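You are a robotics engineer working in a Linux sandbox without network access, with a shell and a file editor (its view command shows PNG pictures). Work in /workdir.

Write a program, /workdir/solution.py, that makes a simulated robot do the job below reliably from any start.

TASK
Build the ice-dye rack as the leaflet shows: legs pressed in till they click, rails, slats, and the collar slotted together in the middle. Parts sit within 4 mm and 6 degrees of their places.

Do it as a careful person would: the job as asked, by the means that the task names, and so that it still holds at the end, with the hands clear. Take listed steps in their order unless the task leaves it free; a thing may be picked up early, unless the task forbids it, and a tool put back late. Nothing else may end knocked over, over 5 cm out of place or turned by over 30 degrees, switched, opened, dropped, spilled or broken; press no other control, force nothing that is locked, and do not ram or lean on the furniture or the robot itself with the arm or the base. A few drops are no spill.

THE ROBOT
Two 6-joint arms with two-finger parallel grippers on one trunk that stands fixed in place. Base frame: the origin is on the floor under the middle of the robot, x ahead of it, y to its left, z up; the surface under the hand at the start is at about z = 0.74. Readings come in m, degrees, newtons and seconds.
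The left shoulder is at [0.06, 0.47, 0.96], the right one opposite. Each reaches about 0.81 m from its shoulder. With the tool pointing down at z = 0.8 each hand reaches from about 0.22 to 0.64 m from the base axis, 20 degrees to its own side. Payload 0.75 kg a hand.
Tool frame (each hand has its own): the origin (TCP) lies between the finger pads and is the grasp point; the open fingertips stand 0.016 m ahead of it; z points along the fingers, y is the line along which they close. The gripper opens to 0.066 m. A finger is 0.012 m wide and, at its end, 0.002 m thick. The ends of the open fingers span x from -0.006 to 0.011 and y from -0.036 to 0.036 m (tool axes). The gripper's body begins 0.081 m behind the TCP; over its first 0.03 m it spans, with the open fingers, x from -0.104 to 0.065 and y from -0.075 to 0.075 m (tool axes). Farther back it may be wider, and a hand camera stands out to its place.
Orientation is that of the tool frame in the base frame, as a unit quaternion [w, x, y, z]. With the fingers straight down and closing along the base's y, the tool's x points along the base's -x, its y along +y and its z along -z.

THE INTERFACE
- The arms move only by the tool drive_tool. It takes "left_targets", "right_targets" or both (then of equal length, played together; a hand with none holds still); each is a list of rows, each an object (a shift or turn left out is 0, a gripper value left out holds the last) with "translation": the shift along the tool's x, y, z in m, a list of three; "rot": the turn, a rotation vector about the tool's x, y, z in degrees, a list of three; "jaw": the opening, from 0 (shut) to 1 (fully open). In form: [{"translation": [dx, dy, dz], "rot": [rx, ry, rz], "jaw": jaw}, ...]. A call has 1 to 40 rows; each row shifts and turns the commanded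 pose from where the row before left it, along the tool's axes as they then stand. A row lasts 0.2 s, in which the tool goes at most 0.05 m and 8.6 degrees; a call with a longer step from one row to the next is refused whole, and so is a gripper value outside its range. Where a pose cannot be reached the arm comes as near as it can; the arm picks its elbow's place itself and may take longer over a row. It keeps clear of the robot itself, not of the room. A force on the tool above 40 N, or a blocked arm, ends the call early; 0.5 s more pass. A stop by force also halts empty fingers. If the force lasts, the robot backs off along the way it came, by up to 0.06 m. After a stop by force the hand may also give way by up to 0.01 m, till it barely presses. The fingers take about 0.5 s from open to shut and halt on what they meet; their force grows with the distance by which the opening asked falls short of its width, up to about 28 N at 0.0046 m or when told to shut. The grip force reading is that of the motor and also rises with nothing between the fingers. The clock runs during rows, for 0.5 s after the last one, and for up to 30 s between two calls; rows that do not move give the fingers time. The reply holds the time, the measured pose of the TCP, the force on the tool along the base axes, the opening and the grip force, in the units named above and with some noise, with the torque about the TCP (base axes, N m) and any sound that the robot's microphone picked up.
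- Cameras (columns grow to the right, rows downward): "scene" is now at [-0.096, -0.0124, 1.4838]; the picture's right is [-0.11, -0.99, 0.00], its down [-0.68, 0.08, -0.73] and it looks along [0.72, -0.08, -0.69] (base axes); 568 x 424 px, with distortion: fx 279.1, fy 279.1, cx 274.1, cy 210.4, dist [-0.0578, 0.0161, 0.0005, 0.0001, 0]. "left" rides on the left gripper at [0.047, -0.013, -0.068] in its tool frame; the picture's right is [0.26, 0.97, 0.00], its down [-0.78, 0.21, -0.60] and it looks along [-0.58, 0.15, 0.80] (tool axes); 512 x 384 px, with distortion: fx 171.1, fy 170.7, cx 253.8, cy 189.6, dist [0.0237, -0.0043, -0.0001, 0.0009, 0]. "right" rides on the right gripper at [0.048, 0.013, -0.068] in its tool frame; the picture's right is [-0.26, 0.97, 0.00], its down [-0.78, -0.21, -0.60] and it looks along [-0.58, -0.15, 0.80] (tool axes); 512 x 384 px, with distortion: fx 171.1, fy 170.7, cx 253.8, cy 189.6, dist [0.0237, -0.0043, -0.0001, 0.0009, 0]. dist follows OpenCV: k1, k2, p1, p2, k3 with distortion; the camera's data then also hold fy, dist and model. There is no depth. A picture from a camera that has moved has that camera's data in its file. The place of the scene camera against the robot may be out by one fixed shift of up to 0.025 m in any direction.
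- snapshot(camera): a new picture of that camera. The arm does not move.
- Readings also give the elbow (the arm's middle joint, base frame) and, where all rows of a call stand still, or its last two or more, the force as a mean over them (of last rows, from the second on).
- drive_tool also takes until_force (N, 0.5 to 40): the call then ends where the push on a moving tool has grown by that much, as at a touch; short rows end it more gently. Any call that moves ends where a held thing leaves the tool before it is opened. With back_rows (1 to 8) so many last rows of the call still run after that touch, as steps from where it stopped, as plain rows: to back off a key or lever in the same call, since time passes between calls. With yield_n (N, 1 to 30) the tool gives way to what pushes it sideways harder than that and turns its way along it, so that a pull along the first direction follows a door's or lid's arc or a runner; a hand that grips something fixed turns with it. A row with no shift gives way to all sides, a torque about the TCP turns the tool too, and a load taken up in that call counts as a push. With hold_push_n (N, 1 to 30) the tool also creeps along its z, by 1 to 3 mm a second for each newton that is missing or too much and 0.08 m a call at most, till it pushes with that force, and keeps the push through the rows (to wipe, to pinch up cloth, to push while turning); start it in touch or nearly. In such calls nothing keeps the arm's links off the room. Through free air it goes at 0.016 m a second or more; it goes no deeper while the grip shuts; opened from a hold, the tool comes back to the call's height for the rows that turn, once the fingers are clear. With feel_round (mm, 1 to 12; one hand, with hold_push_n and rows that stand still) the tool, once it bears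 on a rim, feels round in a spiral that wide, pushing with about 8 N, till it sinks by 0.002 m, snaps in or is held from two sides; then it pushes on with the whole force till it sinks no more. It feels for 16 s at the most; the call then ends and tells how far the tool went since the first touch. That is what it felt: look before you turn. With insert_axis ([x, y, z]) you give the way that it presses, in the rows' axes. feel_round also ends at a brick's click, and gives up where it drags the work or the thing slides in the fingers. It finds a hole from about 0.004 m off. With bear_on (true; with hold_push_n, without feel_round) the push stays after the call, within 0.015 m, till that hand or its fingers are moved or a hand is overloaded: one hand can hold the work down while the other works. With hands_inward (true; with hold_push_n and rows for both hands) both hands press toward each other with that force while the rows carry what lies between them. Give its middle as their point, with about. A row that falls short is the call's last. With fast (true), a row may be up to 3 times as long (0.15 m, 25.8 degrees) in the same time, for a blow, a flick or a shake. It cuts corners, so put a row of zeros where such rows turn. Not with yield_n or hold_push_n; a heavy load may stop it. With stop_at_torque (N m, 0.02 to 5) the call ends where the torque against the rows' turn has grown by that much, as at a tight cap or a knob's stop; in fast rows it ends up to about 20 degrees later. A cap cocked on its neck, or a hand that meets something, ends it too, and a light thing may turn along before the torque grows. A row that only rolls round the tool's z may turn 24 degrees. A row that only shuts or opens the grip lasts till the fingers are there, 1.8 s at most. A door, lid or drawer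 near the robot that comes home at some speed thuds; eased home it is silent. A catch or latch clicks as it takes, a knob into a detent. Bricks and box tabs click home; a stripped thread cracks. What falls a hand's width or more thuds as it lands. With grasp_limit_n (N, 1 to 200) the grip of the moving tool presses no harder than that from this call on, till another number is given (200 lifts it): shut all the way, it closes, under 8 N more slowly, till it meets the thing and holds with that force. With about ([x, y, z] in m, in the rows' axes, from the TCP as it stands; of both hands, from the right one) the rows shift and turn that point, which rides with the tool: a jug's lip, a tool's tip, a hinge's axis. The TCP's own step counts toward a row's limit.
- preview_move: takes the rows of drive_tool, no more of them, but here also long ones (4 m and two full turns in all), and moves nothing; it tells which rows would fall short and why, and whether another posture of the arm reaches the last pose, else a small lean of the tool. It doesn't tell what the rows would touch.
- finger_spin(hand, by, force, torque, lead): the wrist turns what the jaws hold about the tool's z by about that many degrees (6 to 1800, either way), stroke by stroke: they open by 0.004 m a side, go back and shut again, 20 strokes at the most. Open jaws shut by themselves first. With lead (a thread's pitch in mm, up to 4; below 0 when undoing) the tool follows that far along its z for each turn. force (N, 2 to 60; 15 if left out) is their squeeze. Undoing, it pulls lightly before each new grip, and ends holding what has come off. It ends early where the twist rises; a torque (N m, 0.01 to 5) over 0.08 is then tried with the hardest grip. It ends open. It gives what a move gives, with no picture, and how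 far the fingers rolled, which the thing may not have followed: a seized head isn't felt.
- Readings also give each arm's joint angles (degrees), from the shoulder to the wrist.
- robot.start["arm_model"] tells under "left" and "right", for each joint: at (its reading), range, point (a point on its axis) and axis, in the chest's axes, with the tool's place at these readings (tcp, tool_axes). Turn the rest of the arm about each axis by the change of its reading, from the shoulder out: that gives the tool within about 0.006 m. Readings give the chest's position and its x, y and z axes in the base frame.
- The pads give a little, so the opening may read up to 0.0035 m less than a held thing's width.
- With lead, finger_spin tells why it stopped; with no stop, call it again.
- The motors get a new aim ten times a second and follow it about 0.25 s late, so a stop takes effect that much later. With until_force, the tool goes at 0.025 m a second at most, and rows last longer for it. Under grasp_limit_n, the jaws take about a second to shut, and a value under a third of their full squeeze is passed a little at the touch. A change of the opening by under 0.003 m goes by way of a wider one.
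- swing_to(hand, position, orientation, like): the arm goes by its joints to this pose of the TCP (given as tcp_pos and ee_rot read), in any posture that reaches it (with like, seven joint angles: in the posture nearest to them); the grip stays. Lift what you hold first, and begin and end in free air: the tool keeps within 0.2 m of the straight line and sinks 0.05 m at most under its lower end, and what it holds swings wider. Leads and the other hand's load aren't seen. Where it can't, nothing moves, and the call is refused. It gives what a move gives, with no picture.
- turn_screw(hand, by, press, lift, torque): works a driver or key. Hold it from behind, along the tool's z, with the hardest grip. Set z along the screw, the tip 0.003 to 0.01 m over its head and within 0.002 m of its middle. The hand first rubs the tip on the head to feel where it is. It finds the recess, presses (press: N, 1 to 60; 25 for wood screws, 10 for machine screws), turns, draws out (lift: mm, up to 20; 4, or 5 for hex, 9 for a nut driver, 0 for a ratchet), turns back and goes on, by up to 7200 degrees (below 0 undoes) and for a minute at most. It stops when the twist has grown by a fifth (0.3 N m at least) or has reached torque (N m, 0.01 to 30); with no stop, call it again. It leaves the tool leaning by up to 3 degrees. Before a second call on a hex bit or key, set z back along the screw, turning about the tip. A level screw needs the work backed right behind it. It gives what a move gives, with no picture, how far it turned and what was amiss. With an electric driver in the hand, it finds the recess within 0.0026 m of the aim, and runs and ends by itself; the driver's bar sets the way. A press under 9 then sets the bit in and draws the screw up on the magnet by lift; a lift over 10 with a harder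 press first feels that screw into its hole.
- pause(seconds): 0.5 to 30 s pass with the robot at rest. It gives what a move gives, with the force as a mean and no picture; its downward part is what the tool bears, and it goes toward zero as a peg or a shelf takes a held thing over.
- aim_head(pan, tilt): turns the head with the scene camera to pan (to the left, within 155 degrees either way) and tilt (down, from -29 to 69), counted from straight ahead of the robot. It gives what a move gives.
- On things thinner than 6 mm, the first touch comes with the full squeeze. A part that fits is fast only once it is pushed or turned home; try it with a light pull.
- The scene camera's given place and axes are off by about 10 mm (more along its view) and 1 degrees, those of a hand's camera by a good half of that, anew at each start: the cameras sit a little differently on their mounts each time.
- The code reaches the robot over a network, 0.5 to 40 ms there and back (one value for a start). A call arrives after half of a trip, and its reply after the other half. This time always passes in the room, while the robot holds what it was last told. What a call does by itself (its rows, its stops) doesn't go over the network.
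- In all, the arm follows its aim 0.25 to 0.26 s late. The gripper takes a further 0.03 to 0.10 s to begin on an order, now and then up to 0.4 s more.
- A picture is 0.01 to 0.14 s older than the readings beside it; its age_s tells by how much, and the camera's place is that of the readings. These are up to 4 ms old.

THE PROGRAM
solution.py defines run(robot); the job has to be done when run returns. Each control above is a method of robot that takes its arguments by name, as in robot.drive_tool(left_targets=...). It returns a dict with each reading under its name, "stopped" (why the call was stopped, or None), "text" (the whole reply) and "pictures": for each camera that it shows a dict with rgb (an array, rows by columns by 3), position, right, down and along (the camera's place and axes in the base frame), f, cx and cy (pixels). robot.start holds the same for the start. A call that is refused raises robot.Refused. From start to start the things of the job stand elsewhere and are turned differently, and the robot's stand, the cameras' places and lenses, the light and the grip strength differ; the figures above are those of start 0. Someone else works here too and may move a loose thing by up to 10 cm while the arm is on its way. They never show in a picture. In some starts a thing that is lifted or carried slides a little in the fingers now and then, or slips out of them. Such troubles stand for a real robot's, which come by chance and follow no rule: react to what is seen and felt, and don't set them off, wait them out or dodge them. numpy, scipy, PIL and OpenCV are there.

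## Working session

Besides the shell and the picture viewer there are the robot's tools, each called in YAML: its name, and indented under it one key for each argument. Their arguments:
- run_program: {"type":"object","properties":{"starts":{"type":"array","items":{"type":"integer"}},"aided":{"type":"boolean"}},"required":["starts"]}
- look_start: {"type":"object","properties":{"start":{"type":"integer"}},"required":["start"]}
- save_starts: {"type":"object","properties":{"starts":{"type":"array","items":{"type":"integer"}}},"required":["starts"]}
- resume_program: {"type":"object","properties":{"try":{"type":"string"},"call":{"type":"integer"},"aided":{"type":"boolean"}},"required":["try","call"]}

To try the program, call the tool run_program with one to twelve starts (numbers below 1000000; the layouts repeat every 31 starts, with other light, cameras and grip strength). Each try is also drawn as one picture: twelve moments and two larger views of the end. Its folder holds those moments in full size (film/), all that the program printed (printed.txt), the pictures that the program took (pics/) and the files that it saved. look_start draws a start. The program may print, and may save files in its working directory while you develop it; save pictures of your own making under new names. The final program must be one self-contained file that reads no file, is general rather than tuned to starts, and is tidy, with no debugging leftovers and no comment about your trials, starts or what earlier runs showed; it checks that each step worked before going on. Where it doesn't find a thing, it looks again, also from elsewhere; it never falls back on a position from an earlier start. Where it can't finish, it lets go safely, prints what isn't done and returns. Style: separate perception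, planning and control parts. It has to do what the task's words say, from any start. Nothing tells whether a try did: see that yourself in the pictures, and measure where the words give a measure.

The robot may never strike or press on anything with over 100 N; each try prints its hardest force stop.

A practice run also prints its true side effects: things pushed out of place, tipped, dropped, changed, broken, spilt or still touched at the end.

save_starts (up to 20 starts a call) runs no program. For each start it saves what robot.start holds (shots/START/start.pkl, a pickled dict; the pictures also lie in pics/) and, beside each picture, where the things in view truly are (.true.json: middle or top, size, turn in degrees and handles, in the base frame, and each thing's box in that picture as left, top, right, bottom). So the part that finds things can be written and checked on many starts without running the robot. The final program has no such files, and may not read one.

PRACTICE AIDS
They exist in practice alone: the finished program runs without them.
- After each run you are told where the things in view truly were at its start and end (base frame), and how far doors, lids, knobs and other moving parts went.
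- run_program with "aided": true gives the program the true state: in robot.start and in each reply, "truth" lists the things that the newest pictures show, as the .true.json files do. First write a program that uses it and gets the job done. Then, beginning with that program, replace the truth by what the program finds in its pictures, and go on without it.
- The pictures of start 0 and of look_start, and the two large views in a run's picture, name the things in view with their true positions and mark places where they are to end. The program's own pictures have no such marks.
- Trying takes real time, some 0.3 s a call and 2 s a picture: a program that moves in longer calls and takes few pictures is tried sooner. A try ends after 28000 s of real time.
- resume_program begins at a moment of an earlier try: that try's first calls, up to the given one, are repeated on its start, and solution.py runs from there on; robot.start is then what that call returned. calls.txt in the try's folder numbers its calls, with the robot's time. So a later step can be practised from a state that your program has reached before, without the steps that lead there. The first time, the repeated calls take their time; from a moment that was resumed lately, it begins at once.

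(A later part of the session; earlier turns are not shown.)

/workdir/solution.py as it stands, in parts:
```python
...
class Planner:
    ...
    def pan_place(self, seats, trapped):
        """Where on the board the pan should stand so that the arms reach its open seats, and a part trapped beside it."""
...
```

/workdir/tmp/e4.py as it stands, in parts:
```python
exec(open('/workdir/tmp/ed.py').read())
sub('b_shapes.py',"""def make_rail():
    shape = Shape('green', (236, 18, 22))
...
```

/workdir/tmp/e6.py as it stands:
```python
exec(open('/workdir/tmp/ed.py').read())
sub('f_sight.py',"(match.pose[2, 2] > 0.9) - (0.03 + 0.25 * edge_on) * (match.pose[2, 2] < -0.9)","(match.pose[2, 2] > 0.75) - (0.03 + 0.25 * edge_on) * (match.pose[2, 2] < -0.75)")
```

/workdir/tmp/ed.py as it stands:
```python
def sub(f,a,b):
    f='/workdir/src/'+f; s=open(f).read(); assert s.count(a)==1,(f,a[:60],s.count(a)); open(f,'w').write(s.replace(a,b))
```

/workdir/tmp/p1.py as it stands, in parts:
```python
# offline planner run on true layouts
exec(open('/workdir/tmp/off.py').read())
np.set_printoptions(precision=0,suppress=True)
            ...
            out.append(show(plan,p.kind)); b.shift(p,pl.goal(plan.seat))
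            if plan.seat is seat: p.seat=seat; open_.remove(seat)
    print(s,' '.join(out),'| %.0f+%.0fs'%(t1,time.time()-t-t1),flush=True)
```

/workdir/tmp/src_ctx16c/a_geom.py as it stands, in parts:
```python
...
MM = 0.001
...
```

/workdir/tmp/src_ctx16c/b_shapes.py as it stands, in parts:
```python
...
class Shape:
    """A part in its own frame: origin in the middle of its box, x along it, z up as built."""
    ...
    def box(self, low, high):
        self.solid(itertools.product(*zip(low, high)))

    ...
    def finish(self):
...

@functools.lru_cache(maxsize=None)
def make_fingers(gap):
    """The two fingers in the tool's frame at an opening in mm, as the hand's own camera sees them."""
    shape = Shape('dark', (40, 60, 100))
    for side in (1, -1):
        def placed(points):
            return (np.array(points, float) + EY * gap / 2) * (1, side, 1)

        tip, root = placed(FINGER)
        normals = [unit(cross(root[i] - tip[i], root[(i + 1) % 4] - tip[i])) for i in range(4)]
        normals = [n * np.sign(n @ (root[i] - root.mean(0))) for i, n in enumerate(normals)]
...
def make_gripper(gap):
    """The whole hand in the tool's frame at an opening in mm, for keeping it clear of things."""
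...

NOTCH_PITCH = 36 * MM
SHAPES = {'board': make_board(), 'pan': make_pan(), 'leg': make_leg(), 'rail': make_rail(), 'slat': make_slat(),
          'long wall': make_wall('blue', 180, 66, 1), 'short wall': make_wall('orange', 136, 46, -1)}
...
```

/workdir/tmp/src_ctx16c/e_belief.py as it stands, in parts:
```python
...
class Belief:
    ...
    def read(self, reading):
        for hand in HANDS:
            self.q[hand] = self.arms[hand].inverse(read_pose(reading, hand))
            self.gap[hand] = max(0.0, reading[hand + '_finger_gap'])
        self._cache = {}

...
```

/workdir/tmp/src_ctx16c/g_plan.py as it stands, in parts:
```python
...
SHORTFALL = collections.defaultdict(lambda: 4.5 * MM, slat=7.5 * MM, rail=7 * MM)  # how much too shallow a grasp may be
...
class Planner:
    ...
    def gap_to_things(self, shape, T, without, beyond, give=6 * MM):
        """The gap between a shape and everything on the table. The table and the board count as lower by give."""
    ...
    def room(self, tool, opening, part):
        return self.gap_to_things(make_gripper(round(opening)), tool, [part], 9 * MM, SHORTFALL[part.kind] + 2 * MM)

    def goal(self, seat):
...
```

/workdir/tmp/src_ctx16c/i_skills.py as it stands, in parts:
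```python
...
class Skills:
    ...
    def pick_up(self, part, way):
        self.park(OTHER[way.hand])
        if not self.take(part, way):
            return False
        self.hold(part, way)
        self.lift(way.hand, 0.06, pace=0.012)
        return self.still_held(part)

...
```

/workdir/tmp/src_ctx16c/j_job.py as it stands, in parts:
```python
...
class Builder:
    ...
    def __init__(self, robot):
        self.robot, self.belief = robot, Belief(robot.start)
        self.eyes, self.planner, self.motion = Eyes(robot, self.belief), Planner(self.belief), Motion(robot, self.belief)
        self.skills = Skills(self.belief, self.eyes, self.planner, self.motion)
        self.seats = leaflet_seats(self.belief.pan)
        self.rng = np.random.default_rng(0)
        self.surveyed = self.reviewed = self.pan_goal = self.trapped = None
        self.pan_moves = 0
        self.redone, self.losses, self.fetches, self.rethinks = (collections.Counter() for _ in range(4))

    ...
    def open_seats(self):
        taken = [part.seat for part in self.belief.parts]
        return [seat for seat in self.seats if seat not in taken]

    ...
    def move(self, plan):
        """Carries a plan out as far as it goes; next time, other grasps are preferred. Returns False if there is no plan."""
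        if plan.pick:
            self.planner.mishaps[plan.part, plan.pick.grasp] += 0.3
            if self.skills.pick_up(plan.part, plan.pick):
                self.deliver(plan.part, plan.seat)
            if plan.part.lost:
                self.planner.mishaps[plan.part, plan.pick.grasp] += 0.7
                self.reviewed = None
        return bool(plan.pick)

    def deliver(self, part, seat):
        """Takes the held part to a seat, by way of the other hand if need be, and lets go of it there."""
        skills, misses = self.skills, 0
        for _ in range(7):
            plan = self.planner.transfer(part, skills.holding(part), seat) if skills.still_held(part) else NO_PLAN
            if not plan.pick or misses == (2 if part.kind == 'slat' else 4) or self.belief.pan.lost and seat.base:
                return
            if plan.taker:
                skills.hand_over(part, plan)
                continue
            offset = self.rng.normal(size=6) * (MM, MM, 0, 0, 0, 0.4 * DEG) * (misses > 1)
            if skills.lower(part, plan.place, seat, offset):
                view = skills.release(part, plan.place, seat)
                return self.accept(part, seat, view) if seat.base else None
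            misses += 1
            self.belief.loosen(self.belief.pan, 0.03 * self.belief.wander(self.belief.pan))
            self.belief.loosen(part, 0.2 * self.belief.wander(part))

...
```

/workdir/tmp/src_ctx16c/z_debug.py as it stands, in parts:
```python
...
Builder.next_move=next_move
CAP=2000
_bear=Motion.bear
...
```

```bash
cd /workdir && sed -n 1,60p src/b_shapes.py | grep -n -A14 "def __init__"; grep -n -A16 "def finish" src/b_shapes.py; cat > tmp/e1.py <<'E'
exec(open('/workdir/tmp/ed.py').read())
sub('b_shapes.py','''NOTCH_PITCH = 36 * MM
''','''@functools.lru_cache(maxsize=None)
def make_bite(gap):
    """The space that the fingertips sweep as they close from an opening in mm."""
    shape = Shape('dark', (20, 66, 32), grain=3.0)
    shape.box((0, -gap / 2, 0), (10, gap / 2, 16))
    return shape.finish()


NOTCH_PITCH = 36 * MM
''')
sub('g_plan.py','''        return self.gap_to_things(make_gripper(round(opening)), tool, [part], 9 * MM, SHORTFALL[part.kind] + 2 * MM)
''','''        """The gap round a hand that is open for a part; none if something else lies between its fingertips."""
        opening, give = round(opening), SHORTFALL[part.kind] + 2 * MM
        gap = self.gap_to_things(make_gripper(opening), tool, [part], 9 * MM, give)
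        return gap if gap <= 0 or self.gap_to_things(make_bite(opening), tool, [part], MM, give) > -MM else 0.0
''')
sub('j_job.py','''            if self.skills.pick_up(plan.part, plan.pick):
                self.deliver(plan.part, plan.seat)
''','''            if self.skills.pick_up(plan.part, plan.pick):
                self.fumbles[plan.part] = 0
                self.deliver(plan.part, plan.seat)
            else:
                self.fumbles[plan.part] += 1
                if self.fumbles[plan.part] % 4 == 0:
                    self.trapped, self.pan_moves = plan.part, 0
''')
sub('j_job.py','self.redone, self.losses, self.fetches, self.rethinks = (collections.Counter() for _ in range(4))','self.redone, self.losses, self.fetches, self.fumbles, self.rethinks = (collections.Counter() for _ in range(5))')
E
python3 tmp/e1.py; sed 's#/workdir/src/#/workdir/tmp/src_ctx16c/#' tmp/off.py > tmp/off_old.py; sed 's#tmp/off.py#tmp/off_old.py#' tmp/p1.py > tmp/old_p1.py; (timeout 570 python3 tmp/p1.py $(seq 0 30) > tmp/o1.txt 2>&1 & timeout 570 python3 tmp/old_p1.py $(seq 0 30) > tmp/o2.txt 2>&1; wait); wc -l tmp/o1.txt tmp/o2.txt; diff <(cut -d'|' -f1 tmp/o1.txt) <(cut -d'|' -f1 tmp/o2.txt) | cut -c1-330; grep -c FAIL tmp/o1.txt tmp/o2.txt; tail -2 tmp/o1.txt | cut -c1-300
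```

```text
10:    def __init__(self, colour, size, grain=4.0):
11-        self.colour, self.grain = colour, grain * MM
12-        self.half = np.array(size) * MM / 2
13-        self.samples, self.tubes, self.hulls = [], [], []
14-
15-    def line(self, a, b, n1, n2, w1, w2, convex=True, weight=1.0):
16-        """An edge between faces with normals n1, n2, which extend from it by the vectors w1, w2."""
17-        a, b = np.array(a) * MM, np.array(b) * MM
18-        count = max(1, round(norm(b - a) / self.SPACING))
19-        for share in (np.arange(count) + 0.5) / count:
20-            self.samples.append(np.r_[a + (b - a) * share, (b - a) / count, n1, n2,
21-                                      np.array(w1) * MM, np.array(w2) * MM, convex, weight])
22-
23-    def circle(self, centre, radius, face1, face2, convex=True, weight=1.0):
24-        """A round edge about z; each face is (radial and axial normal, radial and axial extent)."""
58:    def finish(self):
59-        table = np.array(self.samples).reshape(-1, 20)
60-        self.point, self.along, self.n1, self.n2, self.w1, self.w2 = np.split(table[:, :18], 6, axis=1)
61-        self.convex, self.weight = table[:, 18] > 0, table[:, 19]
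62-        planes, wire = [], []
63-        for vertices in self.hulls:
64-            hull = ConvexHull(vertices)
65-            planes.append(np.unique(hull.equations.round(5), axis=0))
66-            for i, j in itertools.combinations(hull.vertices, 2):
67-                a, b = vertices[i], vertices[j]
68-                on_both = (np.abs(planes[-1] @ np.c_[[a, b], [1, 1]].T) < 2e-5).all(1)
69-                if on_both.sum() >= 2:
70-                    wire.append(np.linspace(a, b, 2 + int(norm(b - a) / self.grain)))
71-        most = max(len(p) for p in planes)
72-        self.planes = np.array([np.vstack([p] + [p[:1]] * (most - len(p))) for p in planes])
73-        wire = np.vstack(wire)
74-        self.wire = wire[np.unique(np.round(wire / (0.4 * self.grain)), axis=0, return_index=True)[1]]
   31 tmp/o1.txt
   31 tmp/o2.txt
   62 total
1,10c1,10
< 0 board[500.  15.] pan[485. -26.] move[0. 0.] lel:0.8 lel:0.1 ler:0.3 ler:0.0 ral:1.7 ral:0.2 sll>H3.2 sll:0.2 sll:2.3 sll:0.9 sll:2.8 lor:1.0 lor:0.1 shr:0.0 FAIL-short wall[(array([ 708., -293.]), [np.int64(0), np.int64(7)])] 
< 1 board[ 500. -135.] pan[ 527. -135.] move[-60.   0.] Aler>R0.2 drag1.4 ler:0.0 ler:0.3 ler:0.0 ler:0.1 rar:0.3 ral:0.8 sll>H3.2 sll>H3.3 sll>H3.4 sll>H3.7 sll:2.6 lor:0.1 lor:0.0 shr:0.0 FAIL-short wall[(array([ 652., -437.]), [np.int64(0), np.int64(164)])] 
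< 2 board[500.  65.] pan[469.  48.] move[0. 0.] ler:0.3 ler:0.0 ler>R4.5 lel:0.3 ler:2.6 ral:0.5 ral:0.0 sll:0.0 sll:0.8 sll:0.6 sll:1.7 sl~l:3.4 lor>H3.1 lor:0.4 shr:0.0 FAIL-short wall[(array([ 568., -300.]), [np.int64(0), np.int64(163)])] 
< 3 board[450. -35.] pan[477. -35.] move[-100.    0.] Alor>R1.3 Aler>R0.9 drag1.4 ler:0.1 ler:0.4 ler:0.0 ler:1.7 ral:0.4 ral:0.2 sll:2.7 sll:1.3 sll:0.5 sll:0.4 sll:0.3 lor:0.0 lor:0.1 shr:0.0 FAIL-short wall[(array([ 474., -406.]), [np.int64(0), np.int64(189)])] 
< 4 board[500.  15.] pan[551. -12.] move[-120.   30.] Aler>R0.3 drag1.5 ler:0.3 lel:2.9 ler:0.1 ler:0.0 ral:0.3 ral:0.0 sll:1.5 sll:0.8 sll:0.4 sll:0.4 sll:0.3 lor:0.5 lor:0.2 shr:0.0 FAIL-short wall[(array([ 412., -359.]), [np.int64(0), np.int64(189)])] 
< 5 board[450. -35.] pan[464. -46.] move[-60.   0.] Alor>R1.1 drag1.6 lel:0.2 ler:0.4 ler:0.0 ler>H7.0 ral:0.9 ral:0.2 sll:1.5 sll:0.9 sll:0.7 sll:0.4 sll:0.4 lor:0.0 lor:0.2 shr:0.0 FAIL-short wall[(array([ 312., -323.]), [np.int64(0), np.int64(189)])] 
< 6 board[ 500. -135.] pan[ 528. -135.] move[-80.   0.] drag1.4 ler:0.3 ler:0.0 ler:0.0 ler:0.0 rar:0.5 ral:0.6 sll>H3.2 sll>H3.4 sll>H3.5 sll>H4.0 sl~r>H8.4 lor:0.1 lor:0.0 shr:0.0 FAIL-short wall[(array([ 668., -261.]), [np.int64(0), np.int64(96)])] 
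< 7 board[500.  15.] pan[516.  -4.] move[-80.  15.] Arar>R0.9 drag1.5 ler:0.3 lel:0.8 ler:0.0 ler:0.1 rar:0.1 ral:0.6 sll:1.7 sll:1.0 sll:0.5 sll:0.5 sll:0.3 lor:0.5 lor:0.1 shr:0.0 FAIL-short wall[(array([ 666., -140.]), [np.int64(0), np.int64(34)])] 
< 8 board[450. -35.] pan[477. -35.] move[-100.   15.] Arar>R1.4 drag1.4 ler:0.1 ler:0.5 ler:0.1 ler>H4.2 rar:0.3 ral:0.1 sll:1.4 sll:0.9 sll:0.4 sll:0.4 sll:0.4 lor:0.1 lor:0.7 shr:0.0 FAIL-short wall[(array([ 652., -278.]), [np.int64(0), np.int64(124)])] 
< 9 board[ 450. -135.] pan[ 477. -135.] move[0. 0.] ler:0.3 ler:0.1 ler:0.0 ler:0.0 rar:0.3 rar:0.5 sll>H3.1 sll>H3.5 sll>H3.5 sll>H3.8 sll:2.6 lor:0.1 lor:0.1 shr:0.0 FAIL-short wall[(array([ 474., -536.]), [np.int64(0), np.int64(189)])] 
---
> 0 board[500.  15.] pan[485. -26.] move[0. 0.] lel:0.8 lel:0.1 ler:0.3 ler:0.0 ral:1.7 ral:0.2 sll>H3.2 sll:0.2 sll:2.3 sll:0.9 sll:2.8 lor:1.0 lor:0.1 shr:0.0 sh^r>H5.7 
> 1 board[ 500. -135.] pan[ 527. -135.] move[-60.   0.] Aler>R0.2 drag1.4 ler:0.0 ler:0.3 ler:0.0 ler:0.1 rar:0.3 ral:0.8 sll>H3.2 sll>H3.3 sll>H3.4 sll>H3.7 sll:2.6 lor:0.1 lor:0.0 shr:0.0 shr:0.1 
> 2 board[500.  65.] pan[469.  48.] move[0. 0.] ler:0.3 ler:0.0 ler>R4.5 lel:0.3 ler:2.6 ral:0.5 ral:0.0 sll:0.0 sll:0.8 sll:0.6 sll:1.7 sl~l:3.4 lor>H3.1 lor:0.4 shr:0.0 shr:0.0 
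> 3 board[450. -35.] pan[477. -35.] move[-100.    0.] Alor>R1.3 Aler>R0.9 drag1.4 ler:0.1 ler:0.4 ler:0.0 ler:1.7 ral:0.4 ral:0.2 sll:2.7 sll:1.3 sll:0.5 sll:0.4 sll:0.3 lor:0.0 lor:0.1 shr:0.0 shr:0.7 
> 4 board[500.  15.] pan[551. -12.] move[-120.   30.] Aler>R0.3 drag1.5 ler:0.3 lel:2.9 ler:0.1 ler:0.0 ral:0.3 ral:0.0 sll:1.5 sll:0.8 sll:0.4 sll:0.4 sll:0.3 lor:0.5 lor:0.2 shr:0.0 shr:0.0 
> 5 board[450. -35.] pan[464. -46.] move[-60.   0.] Alor>R1.1 drag1.6 lel:0.2 ler:0.4 ler:0.0 ler>H7.0 ral:0.9 ral:0.2 sll:1.5 sll:0.9 sll:0.7 sll:0.4 sll:0.4 lor:0.0 lor:0.2 shr:0.0 shr:0.1 
> 6 board[ 500. -135.] pan[ 528. -135.] move[-80.   0.] drag1.4 ler:0.3 ler:0.0 ler:0.0 ler:0.0 rar:0.5 ral:0.6 sll>H3.2 sll>H3.4 sll>H3.5 sll>H4.0 sl~r>H8.4 lor:0.1 lor:0.0 shr:0.0 sh~r:1.6 
> 7 board[500.  15.] pan[516.  -4.] move[-80.  15.] Arar>R0.9 drag1.5 ler:0.3 lel:0.8 ler:0.0 ler:0.1 rar:0.1 ral:0.6 sll:1.7 sll:1.0 sll:0.5 sll:0.5 sll:0.3 lor:0.5 lor:0.1 shr:0.0 sh~r:2.1 
> 8 board[450. -35.] pan[477. -35.] move[-100.   15.] Arar>R1.4 drag1.4 ler:0.1 ler:0.5 ler:0.1 ler>H4.2 rar:0.3 ral:0.1 sll:1.4 sll:0.9 sll:0.4 sll:0.4 sll:0.4 lor:0.1 lor:0.7 shr:0.0 shr:0.2 
> 9 board[ 450. -135.] pan[ 477. -135.] move[0. 0.] ler:0.3 ler:0.1 ler:0.0 ler:0.0 rar:0.3 rar:0.5 sll>H3.1 sll>H3.5 sll>H3.5 sll>H3.8 sll:2.6 lor:0.1 lor:0.1 shr:0.0 shr:0.3 
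13,20c13,20
< 12 board[500. -35.] pan[527. -35.] move[-100.    0.] Ashr>R0.6 drag1.5 ler:0.2 ler:0.9 ler:0.0 ler:0.4 ral:0.7 ral:0.2 sll>H3.1 sll:2.1 sll:1.1 sll:0.5 sll:0.4 lor:0.2 lor:0.1 shr:0.0 FAIL-short wall[(array([ 406., -380.]), [np.int64(0), np.int64(189)])] 
< 13 board[450. -85.] pan[ 464. -116.] move[-40.  60.] Aler>R0.5 drag1.6 ler:0.4 ler:0.1 ler:0.1 ler:0.0 rar:0.8 ral:0.2 sll:0.1 sll:0.5 sll:0.7 sll:1.2 sll:2.2 lor:0.2 lor:0.1 shr:0.0 FAIL-short wall[(array([ 436., -529.]), [np.int64(0), np.int64(103)])] 
< 14 board[450. -35.] pan[408. -61.] move[0. 0.] ler:0.1 ler:0.3 ler:0.0 ler:0.0 ral:1.2 ral:0.2 sll:0.1 sll:0.6 sll:3.2 sll:0.8 sll:2.1 lor:0.2 lor:0.2 shr:0.0 FAIL-short wall[(array([ 596., -190.]), [np.int64(0), np.int64(165)])] 
< 15 board[500. -85.] pan[528. -85.] move[-100.  -15.] Aler>R0.2 drag1.4 ler:0.1 ler:0.3 ler:0.0 ler:0.1 ral:1.4 ral:0.3 slr:1.4 sll>H3.7 sll>H3.9 sll:3.0 sll:0.9 lor:0.4 lor:0.0 shr:0.0 FAIL-short wall[(array([ 661., -323.]), [np.int64(0), np.int64(132)])] 
< 16 board[500.  15.] pan[527.  15.] move[-100.    0.] Alor>R0.3 drag1.6 ler:0.3 ler:2.6 ler:0.0 ler:0.3 ral:0.4 ral:0.0 sll:1.2 sll:0.7 sll:0.4 sll:0.4 sll:0.9 lor:0.4 lor:0.1 shr:0.0 FAIL-short wall[(array([ 654., -352.]), [np.int64(0), np.int64(141)])] 
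< 17 board[500.  15.] pan[527.  15.] move[-100.    0.] Aral>R1.1 Alor>R0.4 Aler>R0.4 drag1.6 ler:0.4 ler:2.6 ler:0.0 ler:0.1 ral:0.4 ral:1.3 sll:0.8 sll:0.7 sll:0.5 sll:0.7 sll:0.4 lor:0.4 lor:0.2 shr:0.0 FAIL-short wall[(array([ 640., -371.]), [np.int64(0), np.int64(156)])] 
< 18 board[550. -85.] pan[577. -85.] move[-100.    0.] Aler>R0.6 drag1.5 ler:0.1 ler:0.8 ler:0.0 ler:0.1 ral>H3.0 ral:0.4 sll>H3.0 sll>H3.3 sll>H3.6 sll:2.6 sll:1.4 lor:0.0 lor:0.3 shr:0.0 FAIL-short wall[(array([ 617., -390.]), [np.int64(0), np.int64(160)])] 
< 19 board[500. -35.] pan[528. -35.] move[-100.    0.] drag1.5 ler:0.2 ler:0.9 ler:0.7 ler>R5.0 ler:1.1 ral:0.6 ral:0.2 sll>H3.1 sll:2.2 sll:1.2 sll:0.5 sll:0.4 lor:0.2 lor:0.3 shr:0.0 FAIL-short wall[(array([ 506., -503.]), [np.int64(0), np.int64(185)])] 
---
> 12 board[500. -35.] pan[527. -35.] move[-100.    0.] Ashr>R0.6 drag1.5 ler:0.2 ler:0.9 ler:0.0 ler:0.4 ral:0.7 ral:0.2 sll>H3.1 sll:2.1 sll:1.1 sll:0.5 sll:0.4 lor:0.2 lor:0.1 shr:0.0 shr:0.1 
> 13 board[450. -85.] pan[ 464. -116.] move[-40.  60.] Aler>R0.5 drag1.6 ler:0.4 ler:0.1 ler:0.1 ler:0.0 rar:0.8 ral:0.2 sll:0.1 sll:0.5 sll:0.7 sll:1.2 sll:2.2 lor:0.2 lor:0.1 shr:0.0 shr>H2.7 
> 14 board[450. -35.] pan[408. -61.] move[0. 0.] ler:0.1 ler:0.3 ler:0.0 ler:0.0 ral:1.2 ral:0.2 sll:0.1 sll:0.6 sll:3.2 sll:0.8 sll:2.1 lor:0.2 lor:0.2 shr:0.0 shr:0.9 
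> 15 board[500. -85.] pan[528. -85.] move[-100.  -15.] Aler>R0.2 drag1.4 ler:0.1 ler:0.3 ler:0.0 ler:0.1 ral:1.4 ral:0.3 slr:1.4 sll>H3.7 sll>H3.9 sll:3.0 sll:0.9 lor:0.4 lor:0.0 shr:0.0 sh~r:1.4 
> 16 board[500.  15.] pan[527.  15.] move[-100.    0.] Alor>R0.3 drag1.6 ler:0.3 ler:2.6 ler:0.0 ler:0.3 ral:0.4 ral:0.0 sll:1.2 sll:0.7 sll:0.4 sll:0.4 sll:0.9 lor:0.4 lor:0.1 shr:0.0 shr:0.1 
> 17 board[500.  15.] pan[527.  15.] move[-100.    0.] Aral>R1.1 Alor>R0.4 Aler>R0.4 drag1.6 ler:0.4 ler:2.6 ler:0.0 ler:0.1 ral:0.4 ral:1.3 sll:0.8 sll:0.7 sll:0.5 sll:0.7 sll:0.4 lor:0.4 lor:0.2 shr:0.0 shr:0.1 
> 18 board[550. -85.] pan[577. -85.] move[-100.    0.] Aler>R0.6 drag1.5 ler:0.1 ler:0.8 ler:0.0 ler:0.1 ral>H3.0 ral:0.4 sll>H3.0 sll>H3.3 sll>H3.6 sll:2.6 sll:1.4 lor:0.0 lor:0.3 shr:0.0 shr:0.0 
> 19 board[500. -35.] pan[528. -35.] move[-100.    0.] drag1.5 ler:0.2 ler:0.9 ler:0.7 ler>R5.0 ler:1.1 ral:0.6 ral:0.2 sll>H3.1 sll:2.2 sll:1.2 sll:0.5 sll:0.4 lor:0.2 lor:0.3 shr:0.0 shr:0.2 
23,26c23,26
< 22 board[500.  15.] pan[527.  15.] move[-100.  -15.] Alor>R1.3 drag1.6 ler:0.3 ler:1.5 ler:0.0 ler:0.3 ral:0.4 ral:0.4 sll:1.0 sll:1.2 sll:0.5 sll:0.4 sll:0.3 lor:0.1 lor:0.4 shr:0.0 FAIL-short wall[(array([ 457., -268.]), [np.int64(0), np.int64(189)])] 
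< 23 board[450.  65.] pan[450.  66.] move[0. 0.] lel:0.1 lel:0.4 ler:0.3 ler:0.0 ral:0.3 ral:2.0 sll:0.4 sll:0.5 sll:0.6 sll:1.0 sll:0.3 lor:1.0 lor:0.5 shr:0.0 FAIL-short wall[(array([ 518., -240.]), [np.int64(0), np.int64(163)])] 
< 24 board[450. -35.] pan[477. -35.] move[-100.    0.] Aral>R0.5 Alor>R0.4 drag1.4 ler:0.1 ler:0.3 ler:0.0 ler:0.1 ral:0.4 ral:0.1 sll:2.7 sll:1.5 sll:0.6 sll:0.4 sll:0.4 lor:0.0 lor:0.2 shr:0.1 FAIL-short wall[(array([ 404., -200.]), [np.int64(0), np.int64(186)])] 
< 25 board[450. -85.] pan[477. -85.] move[-80.  15.] Aral>R0.6 Aral>R0.1 drag1.4 ler:0.1 ler:0.3 ler:0.0 ler:0.7 ral:0.8 ral:0.2 sll>H3.0 sll>H3.5 sll:1.6 sll:0.7 sll:0.4 lor:0.1 lor:0.1 shr:0.1 FAIL-short wall[(array([ 283., -189.]), [np.int64(37), np.int64(189)])] 
---
> 22 board[500.  15.] pan[527.  15.] move[-100.  -15.] Alor>R1.3 drag1.6 ler:0.3 ler:1.5 ler:0.0 ler:0.3 ral:0.4 ral:0.4 sll:1.0 sll:1.2 sll:0.5 sll:0.4 sll:0.3 lor:0.1 lor:0.4 shr:0.0 shr:0.0 
> 23 board[450.  65.] pan[450.  66.] move[0. 0.] lel:0.1 lel:0.4 ler:0.3 ler:0.0 ral:0.3 ral:2.0 sll:0.4 sll:0.5 sll:0.6 sll:1.0 sll:0.3 lor:1.0 lor:0.5 shr:0.0 shr:0.0 
> 24 board[450. -35.] pan[477. -35.] move[-100.    0.] Aral>R0.5 Alor>R0.4 drag1.4 ler:0.1 ler:0.3 ler:0.0 ler:0.1 ral:0.4 ral:0.1 sll:2.7 sll:1.5 sll:0.6 sll:0.4 sll:0.4 lor:0.0 lor:0.2 shr:0.1 shr:0.4 
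> 25 board[450. -85.] pan[477. -85.] move[-80.  15.] Aral>R0.6 Aral>R0.1 drag1.4 ler:0.1 ler:0.3 ler:0.0 ler:0.7 ral:0.8 ral:0.2 sll>H3.0 sll>H3.5 sll:1.6 sll:0.7 sll:0.4 lor:0.1 lor:0.1 shr:0.1 shr:0.5 
28,31c28,31
< 27 board[500. -35.] pan[512. -65.] move[-40.  15.] Aler>R0.6 drag1.7 ler:1.1 ler:0.1 ler:0.3 ler:0.0 rar:1.4 ral:0.3 sll:0.3 sll:0.6 sll:1.2 sll:2.2 sll:3.1 lor:0.4 lor:0.1 shr:0.0 FAIL-short wall[(array([ 567., -342.]), [np.int64(0), np.int64(173)])] 
< 28 board[450.  15.] pan[477.  15.] move[-100.  -15.] Aler>R0.4 drag1.5 ler:0.3 ler:0.8 ler:0.0 ler:1.6 ral:0.5 ral:0.0 sll:0.8 sll:0.6 sll:0.4 sll:0.3 sll:0.3 lor:0.0 lor:0.2 shr:0.0 FAIL-short wall[(array([ 664., -284.]), [np.int64(0), np.int64(13)])] 
< 29 board[500.  15.] pan[527.  15.] move[-100.    0.] Alor>R0.3 Aler>R0.5 Aler>R0.8 drag1.6 ler:0.3 ler:2.6 ler:0.3 ler:0.4 ral:0.4 ral:0.0 sll:1.2 sll:0.7 sll:0.4 sll:0.4 sll:0.3 lor:0.4 lor:0.2 shr:0.0 FAIL-short wall[(array([ 397., -383.]), [np.int64(0), np.int64(189)])] 
< 30 board[450. -35.] pan[478. -35.] move[-100.    0.] Aral>R0.6 drag1.4 ler:0.1 ler:0.4 ler:0.0 ler>H5.0 ral:0.4 ral:0.1 sll:2.9 sll:1.1 sll:0.6 sll:0.4 sll:0.3 lor:0.1 lor:0.1 shr:0.0 FAIL-short wall[(array([ 518., -340.]), [np.int64(0), np.int64(178)])] 
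---
> 27 board[500. -35.] pan[512. -65.] move[-40.  15.] Aler>R0.6 drag1.7 ler:1.1 ler:0.1 ler:0.3 ler:0.0 rar:1.4 ral:0.3 sll:0.3 sll:0.6 sll:1.2 sll:2.2 sll:3.1 lor:0.4 lor:0.1 shr:0.0 shr:0.0 
> 28 board[450.  15.] pan[477.  15.] move[-100.  -15.] Aler>R0.4 drag1.5 ler:0.3 ler:0.8 ler:0.0 ler:1.6 ral:0.5 ral:0.0 sll:0.8 sll:0.6 sll:0.4 sll:0.3 sll:0.3 lor:0.0 lor:0.2 shr:0.0 sh^r>H11.1 shr:0.0 
> 29 board[500.  15.] pan[527.  15.] move[-100.    0.] Alor>R0.3 Aler>R0.5 Aler>R0.8 drag1.6 ler:0.3 ler:2.6 ler:0.3 ler:0.4 ral:0.4 ral:0.0 sll:1.2 sll:0.7 sll:0.4 sll:0.4 sll:0.3 lor:0.4 lor:0.2 shr:0.0 shr:1.0 
> 30 board[450. -35.] pan[478. -35.] move[-100.    0.] Aral>R0.6 drag1.4 ler:0.1 ler:0.4 ler:0.0 ler>H5.0 ral:0.4 ral:0.1 sll:2.9 sll:1.1 sll:0.6 sll:0.4 sll:0.3 lor:0.1 lor:0.1 shr:0.0 shr:0.0 
tmp/o1.txt:31
tmp/o2.txt:5
29 board[500.  15.] pan[527.  15.] move[-100.    0.] Alor>R0.3 Aler>R0.5 Aler>R0.8 drag1.6 ler:0.3 ler:2.6 ler:0.3 ler:0.4 ral:0.4 ral:0.0 sll:1.2 sll:0.7 sll:0.4 sll:0.4 sll:0.3 lor:0.4 lor:0.2 shr:0.0 FAIL-short wall[(array([ 397., -383.]), [np.int64(0), np.int64(189)])] | 1+22s
30 board[450. -35.] pan[478. -35.] move[-100.    0.] Aral>R0.6 drag1.4 ler:0.1 ler:0.4 ler:0.0 ler>H5.0 ral:0.4 ral:0.1 sll:2.9 sll:1.1 sll:0.6 sll:0.4 sll:0.3 lor:0.1 lor:0.1 shr:0.0 FAIL-short wall[(array([ 518., -340.]), [np.int64(0), np.int64(178)])] | 1+19s
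```

```bash
cd /workdir && sed -i 's/if plan.seat is seat: p.seat=seat; open_.remove(seat)/if plan.seat is seat: b.attach(p,b.pan); p.seat=seat; open_.remove(seat)/' tmp/p1.py && sed 's#tmp/off.py#tmp/off_old.py#' tmp/p1.py > tmp/old_p1.py; (timeout 570 python3 tmp/p1.py $(seq 0 30) > tmp/o1.txt 2>&1 & timeout 570 python3 tmp/old_p1.py $(seq 0 30) > tmp/o2.txt 2>&1; wait); wc -l tmp/o1.txt tmp/o2.txt | head -2; diff <(cut -d'|' -f1 tmp/o1.txt) <(cut -d'|' -f1 tmp/o2.txt) | cut -c1-250 | head -8; grep -c FAIL tmp/o1.txt tmp/o2.txt
```

```text
   31 tmp/o1.txt
   31 tmp/o2.txt
tmp/o1.txt:0
tmp/o2.txt:0
```

```bash
cd /workdir && cat > tmp/e1.py <<'E'
exec(open('/workdir/tmp/ed.py').read())
sub('b_shapes.py','shape.box((0, -gap / 2, 0), (10, gap / 2, 16))','shape.box((0, -gap / 2, 0), (10, gap / 2, 13))')
sub('j_job.py','''            else:
                self.fumbles[plan.part] += 1
                if self.fumbles[plan.part] % 4 == 0:
                    self.trapped, self.pan_moves = plan.part, 0
''','''            else:
                self.fumble(plan.part)
''')
sub('j_job.py','''    def deliver(self, part, seat):
''','''    def fumble(self, part):
        """A part that the fingers miss time and again may lie too close to the pan, which then has to give way."""
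        self.fumbles[part] += 1
        if self.fumbles[part] % 4 == 0:
            self.pan_goal, self.pan_moves = self.planner.pan_place(self.open_seats(), part), 1

    def deliver(self, part, seat):
''')
E
python3 tmp/e1.py; ./mk.sh && cp solution.py tmp/final_049.py && rm -rf tmp/src_ctx16d && cp -r src tmp/src_ctx16d; (timeout 400 python3 tmp/mock.py 0.35 1 6 20 > tmp/o1.txt 2>&1 & timeout 400 python3 tmp/mock.py 0.2 0 21 28 > tmp/o2.txt 2>&1; wait); cat tmp/o1.txt tmp/o2.txt | grep -v -E "slipped|sit well"; ./mk.sh src/z_debug.py tmp/f2.py && sed -i 's/^CAP=2000/CAP=1300/' solution.py
```

```text
EXC ne 104, in search
    self.eyes.sweep(view[0], belief.missing())
    ~~~~~~~~~~~~~~~^^^^^^^^^^^^^^^^^^^^^^^^^^^
  File "/workdir/src/f_sight.py", line 538, in sweep
    return self.study(camera, self.shoot(camera), self.belief.parts, search, fallen=True)
           ~~~~~~~~~~^^^^^^^^^^^^^^^^^^^^^^^^^^^^^^^^^^^^^^^^^^^^^^^^^^^^^^^^^^^^^^^^^^^^
  File "z_debug", line 91, in study
  File "/workdir/tmp/mock.py", line 48, in fake_study
    p=next(p for p in b.of_kind(kind) if p.lost); b.put(p,T,spread(1,0.3)); p.lost=False; p.seat=None; R.hidden=[x for x in R.hidden if x[1] is not T]
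StopIteration

Cannot go on: StopIteration()
Not done: 1 x rail, 5 x slat, 2 x long wall, 2 x short wall
   sim 501 s, cpu 35 s
EXC ne 104, in search
    self.eyes.sweep(view[0], belief.missing())
    ~~~~~~~~~~~~~~~^^^^^^^^^^^^^^^^^^^^^^^^^^^
  File "/workdir/src/f_sight.py", line 538, in sweep
    return self.study(camera, self.shoot(camera), self.belief.parts, search, fallen=True)
           ~~~~~~~~~~^^^^^^^^^^^^^^^^^^^^^^^^^^^^^^^^^^^^^^^^^^^^^^^^^^^^^^^^^^^^^^^^^^^^
  File "z_debug", line 91, in study
  File "/workdir/tmp/mock.py", line 48, in fake_study
    p=next(p for p in b.of_kind(kind) if p.lost); b.put(p,T,spread(1,0.3)); p.lost=False; p.seat=None; R.hidden=[x for x in R.hidden if x[1] is not T]
StopIteration

Cannot go on: StopIteration()
Not done: 2 x rail, 5 x slat, 2 x long wall, 2 x short wall
   sim 291 s, cpu 6 s
EXC ne 104, in search
    self.eyes.sweep(view[0], belief.missing())
    ~~~~~~~~~~~~~~~^^^^^^^^^^^^^^^^^^^^^^^^^^^
  File "/workdir/src/f_sight.py", line 538, in sweep
    return self.study(camera, self.shoot(camera), self.belief.parts, search, fallen=True)
           ~~~~~~~~~~^^^^^^^^^^^^^^^^^^^^^^^^^^^^^^^^^^^^^^^^^^^^^^^^^^^^^^^^^^^^^^^^^^^^
  File "z_debug", line 91, in study
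  File "/workdir/tmp/mock.py", line 48, in fake_study
    p=next(p for p in b.of_kind(kind) if p.lost); b.put(p,T,spread(1,0.3)); p.lost=False; p.seat=None; R.hidden=[x for x in R.hidden if x[1] is not T]
StopIteration

Cannot go on: StopIteration()
Not done: 1 x rail, 5 x slat, 2 x long wall, 2 x short wall
   sim 503 s, cpu 60 s
Not done: 1 x leg, 2 x rail, 5 x slat, 2 x long wall, 2 x short wall
   sim 274 s, cpu 55 s
Not done: 2 x leg, 2 x rail, 5 x slat, 2 x long wall, 2 x short wall
   sim 258 s, cpu 121 s
Not done: 1 x leg, 2 x rail, 5 x slat, 2 x long wall, 2 x short wall
   sim 262 s, cpu 99 s
```

run_program:
  starts: [1137,1130]
  aided: true

```text
start 1137: the program ran to its end; ended at 1196 s after 977 calls; force stops 0; side effects: none; picture: runs/049_start1137/film.png
truly, at the start (base frame, m): drip pan middle [0.441, -0.161, 0.761], turned -5.0 degrees; notched rail middle [0.367, 0.14, 0.76], turned -90.0 degrees; notched rail middle [0.436, 0.202, 0.76], turned -89.0 degrees; rack slat middle [0.554, 0.254, 0.759], turned -79.0 degrees; rack slat middle [0.557, 0.19, 0.761], turned -90.0 degrees; rack slat middle [0.557, 0.145, 0.761], turned -90.0 degrees; rack slat middle [0.532, 0.007, 0.755], turned -75.0 degrees; rack slat middle [0.557, 0.055, 0.761], turned -90.0 degrees; long collar wall middle [0.378, -0.429, 0.769], turned -87.0 degrees; short collar wall middle [0.567, -0.44, 0.769], turned -180.0 degrees; long collar wall middle [0.411, -0.445, 0.769], turned -88.0 degrees; short collar wall middle [0.5, -0.533, 0.769], turned -109.0 degrees; rack leg middle [0.339, -0.488, 0.781], turned 11.0 degrees; rack leg middle [0.645, -0.161, 0.781], turned 149.0 degrees; rack leg middle [0.664, -0.247, 0.781], turned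 -139.0 degrees; rack leg middle [0.67, -0.43, 0.781], turned -35.0 degrees
truly, at the end (base frame, m): drip pan middle [0.503, -0.19, 0.761], turned -3.0 degrees; notched rail middle [0.499, -0.259, 0.821], turned -3.0 degrees; notched rail middle [0.505, -0.123, 0.821], turned -3.0 degrees; rack slat middle [0.503, -0.19, 0.83], turned 177.0 degrees; rack slat middle [0.538, -0.193, 0.83], turned 177.0 degrees; rack slat middle [0.466, -0.189, 0.83], turned 178.0 degrees; rack slat middle [0.431, -0.186, 0.83], turned -3.0 degrees; rack slat middle [0.575, -0.192, 0.83], turned 177.0 degrees; long collar wall middle [0.502, -0.236, 0.856], turned 178.0 degrees; short collar wall middle [0.439, -0.187, 0.856], turned -93.0 degrees; long collar wall middle [0.507, -0.144, 0.856], turned -2.0 degrees; short collar wall middle [0.571, -0.192, 0.856], turned -93.0 degrees; rack leg middle [0.401, -0.117, 0.791], turned 68.0 degrees; rack leg middle [0.604, -0.263, 0.791], turned 102.0 degrees; rack leg middle [0.394, -0.253, 0.791], turned 83.0 degrees; rack leg middle [0.611, -0.128, 0.791], turned 7.0 degrees
A rail has slipped out of the fingers; looking for it.
A slat does not seem to sit well; doing it over.
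A slat does not seem to sit well; doing it over.
A long wall has slipped out of the fingers; looking for it.
A long wall has slipped out of the fingers; looking for it.
A short wall has slipped out of the fingers; looking for it.
The rack is built.

start 1130: the program ran to its end; ended at 1322 s after 906 calls; force stops 0; side effects: none; picture: runs/049_start1130/film.png
truly, at the start (base frame, m): drip pan middle [0.408, -0.061, 0.761], turned 167.0 degrees; notched rail middle [0.303, 0.337, 0.76], turned -105.0 degrees; notched rail middle [0.372, 0.24, 0.76], turned -90.0 degrees; rack slat middle [0.507, 0.335, 0.761], turned -90.0 degrees; rack slat middle [0.521, 0.288, 0.761], turned -82.0 degrees; rack slat middle [0.507, 0.245, 0.761], turned -90.0 degrees; rack slat middle [0.507, 0.2, 0.761], turned -90.0 degrees; rack slat middle [0.49, 0.144, 0.758], turned 110.0 degrees; long collar wall middle [0.434, -0.468, 0.767], turned 127.0 degrees; short collar wall middle [0.429, -0.33, 0.769], turned 0.0 degrees; long collar wall middle [0.482, -0.365, 0.769], turned 0.0 degrees; short collar wall middle [0.596, -0.19, 0.769], turned -84.0 degrees; rack leg middle [0.538, -0.426, 0.781], turned 121.0 degrees; rack leg middle [0.3, -0.247, 0.781], turned -5.0 degrees; rack leg middle [0.582, -0.329, 0.781], turned -134.0 degrees; rack leg middle [0.387, -0.258, 0.781], turned -81.0 degrees
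truly, at the end (base frame, m): drip pan middle [0.416, -0.086, 0.761], turned 166.0 degrees; notched rail middle [0.4, -0.152, 0.821], turned 166.0 degrees; notched rail middle [0.45, 0.018, 0.76], turned -14.0 degrees; rack slat middle [0.509, 0.334, 0.761], turned -90.0 degrees; rack slat middle [0.522, 0.287, 0.761], turned -82.0 degrees; rack slat middle [0.509, 0.244, 0.761], turned -90.0 degrees; rack slat middle [0.509, 0.199, 0.761], turned -90.0 degrees; rack slat middle [0.491, 0.143, 0.758], turned 109.0 degrees; long collar wall middle [0.435, -0.47, 0.767], turned 127.0 degrees; short collar wall middle [0.43, -0.331, 0.769], turned 0.0 degrees; long collar wall middle [0.483, -0.366, 0.769], turned 0.0 degrees; short collar wall middle [0.597, -0.191, 0.769], turned -84.0 degrees; rack leg middle [0.535, -0.046, 0.791], turned 106.0 degrees; rack leg middle [0.298, -0.126, 0.791], turned 10.0 degrees; rack leg middle [0.331, 0.006, 0.791], turned -104.0 degrees; rack leg middle [0.501, -0.178, 0.791], turned -80.0 degrees
A rail has slipped out of the fingers; looking for it.
Not done: 1 x rail, 5 x slat, 2 x long wall, 2 x short wall
```

```bash
cd /workdir && cp tmp/final_049.py solution.py && ls tmp | head -100 && wc -l src/*.py && ls runs | tail -20
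```

```text
a.png
a1.png
a2.png
ai.py
al.py
allst.txt
b.png
ba.py
ba13.pkl
ba2.py
ba_005_start13.pkl
ba_006_start3.pkl
ba_006_start4.pkl
ba_006_start9.pkl
bodyD.pkl
c.png
c1.py
c11.txt
c12.txt
c2.py
c3.py
c4.py
c5.py
c6.py
cf.py
cov1.png
cov11.png
cov12.png
cov2.png
crop.py
d.png
d1.py
e1.py
e2.py
e3.py
e4.py
e5.py
e6.py
ed.py
edge.py
em.py
em2.py
ends.py
ends039.txt
ends042.txt
ev.sh
f2.py
fd.py
fe.py
final_039.py
final_041.py
final_046.py
final_047.py
final_048.py
final_049.py
fing.pkl
fing.py
fz.py
g1.pkl
g1.py
g2.py
g3.py
g4.py
g5.py
h1.py
h1a.pkl
h1b.pkl
h2.py
h3.py
hl.py
hl2.py
j.py
j1.py
j2.py
k1.py
k2.py
lag.py
lag2.py
lag3.py
lag4.py
lk.py
ln.py
ln2.py
ln3.py
m.png
m1.py
m1.txt
m1012.png
m2.py
m2.txt
mem.py
mk1.out
mock.py
mockrun
mont.py
mont0.png
mont1.png
mont2.png
noshut.py
o0.txt
   129 src/a_geom.py
   307 src/b_shapes.py
   127 src/c_kin.py
   231 src/d_view.py
   222 src/e_belief.py
   545 src/f_sight.py
   565 src/g_plan.py
   137 src/h_control.py
   324 src/i_skills.py
   345 src/j_job.py
    50 src/xlib.py
    31 src/xlib2.py
    17 src/y_faults.py
   120 src/z_debug.py
  3150 total
043_start1091
044_start1091
045_start1091
046_start1120
046_start1122
046_start1126
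046_start1136
046_start1137
046_start1141
047_start1116
047_start1129
047_start1131
047_start1137
047_start1143
047_start1145
048_start1126
048_start1137
048_start1143
049_start1130
049_start1137
```

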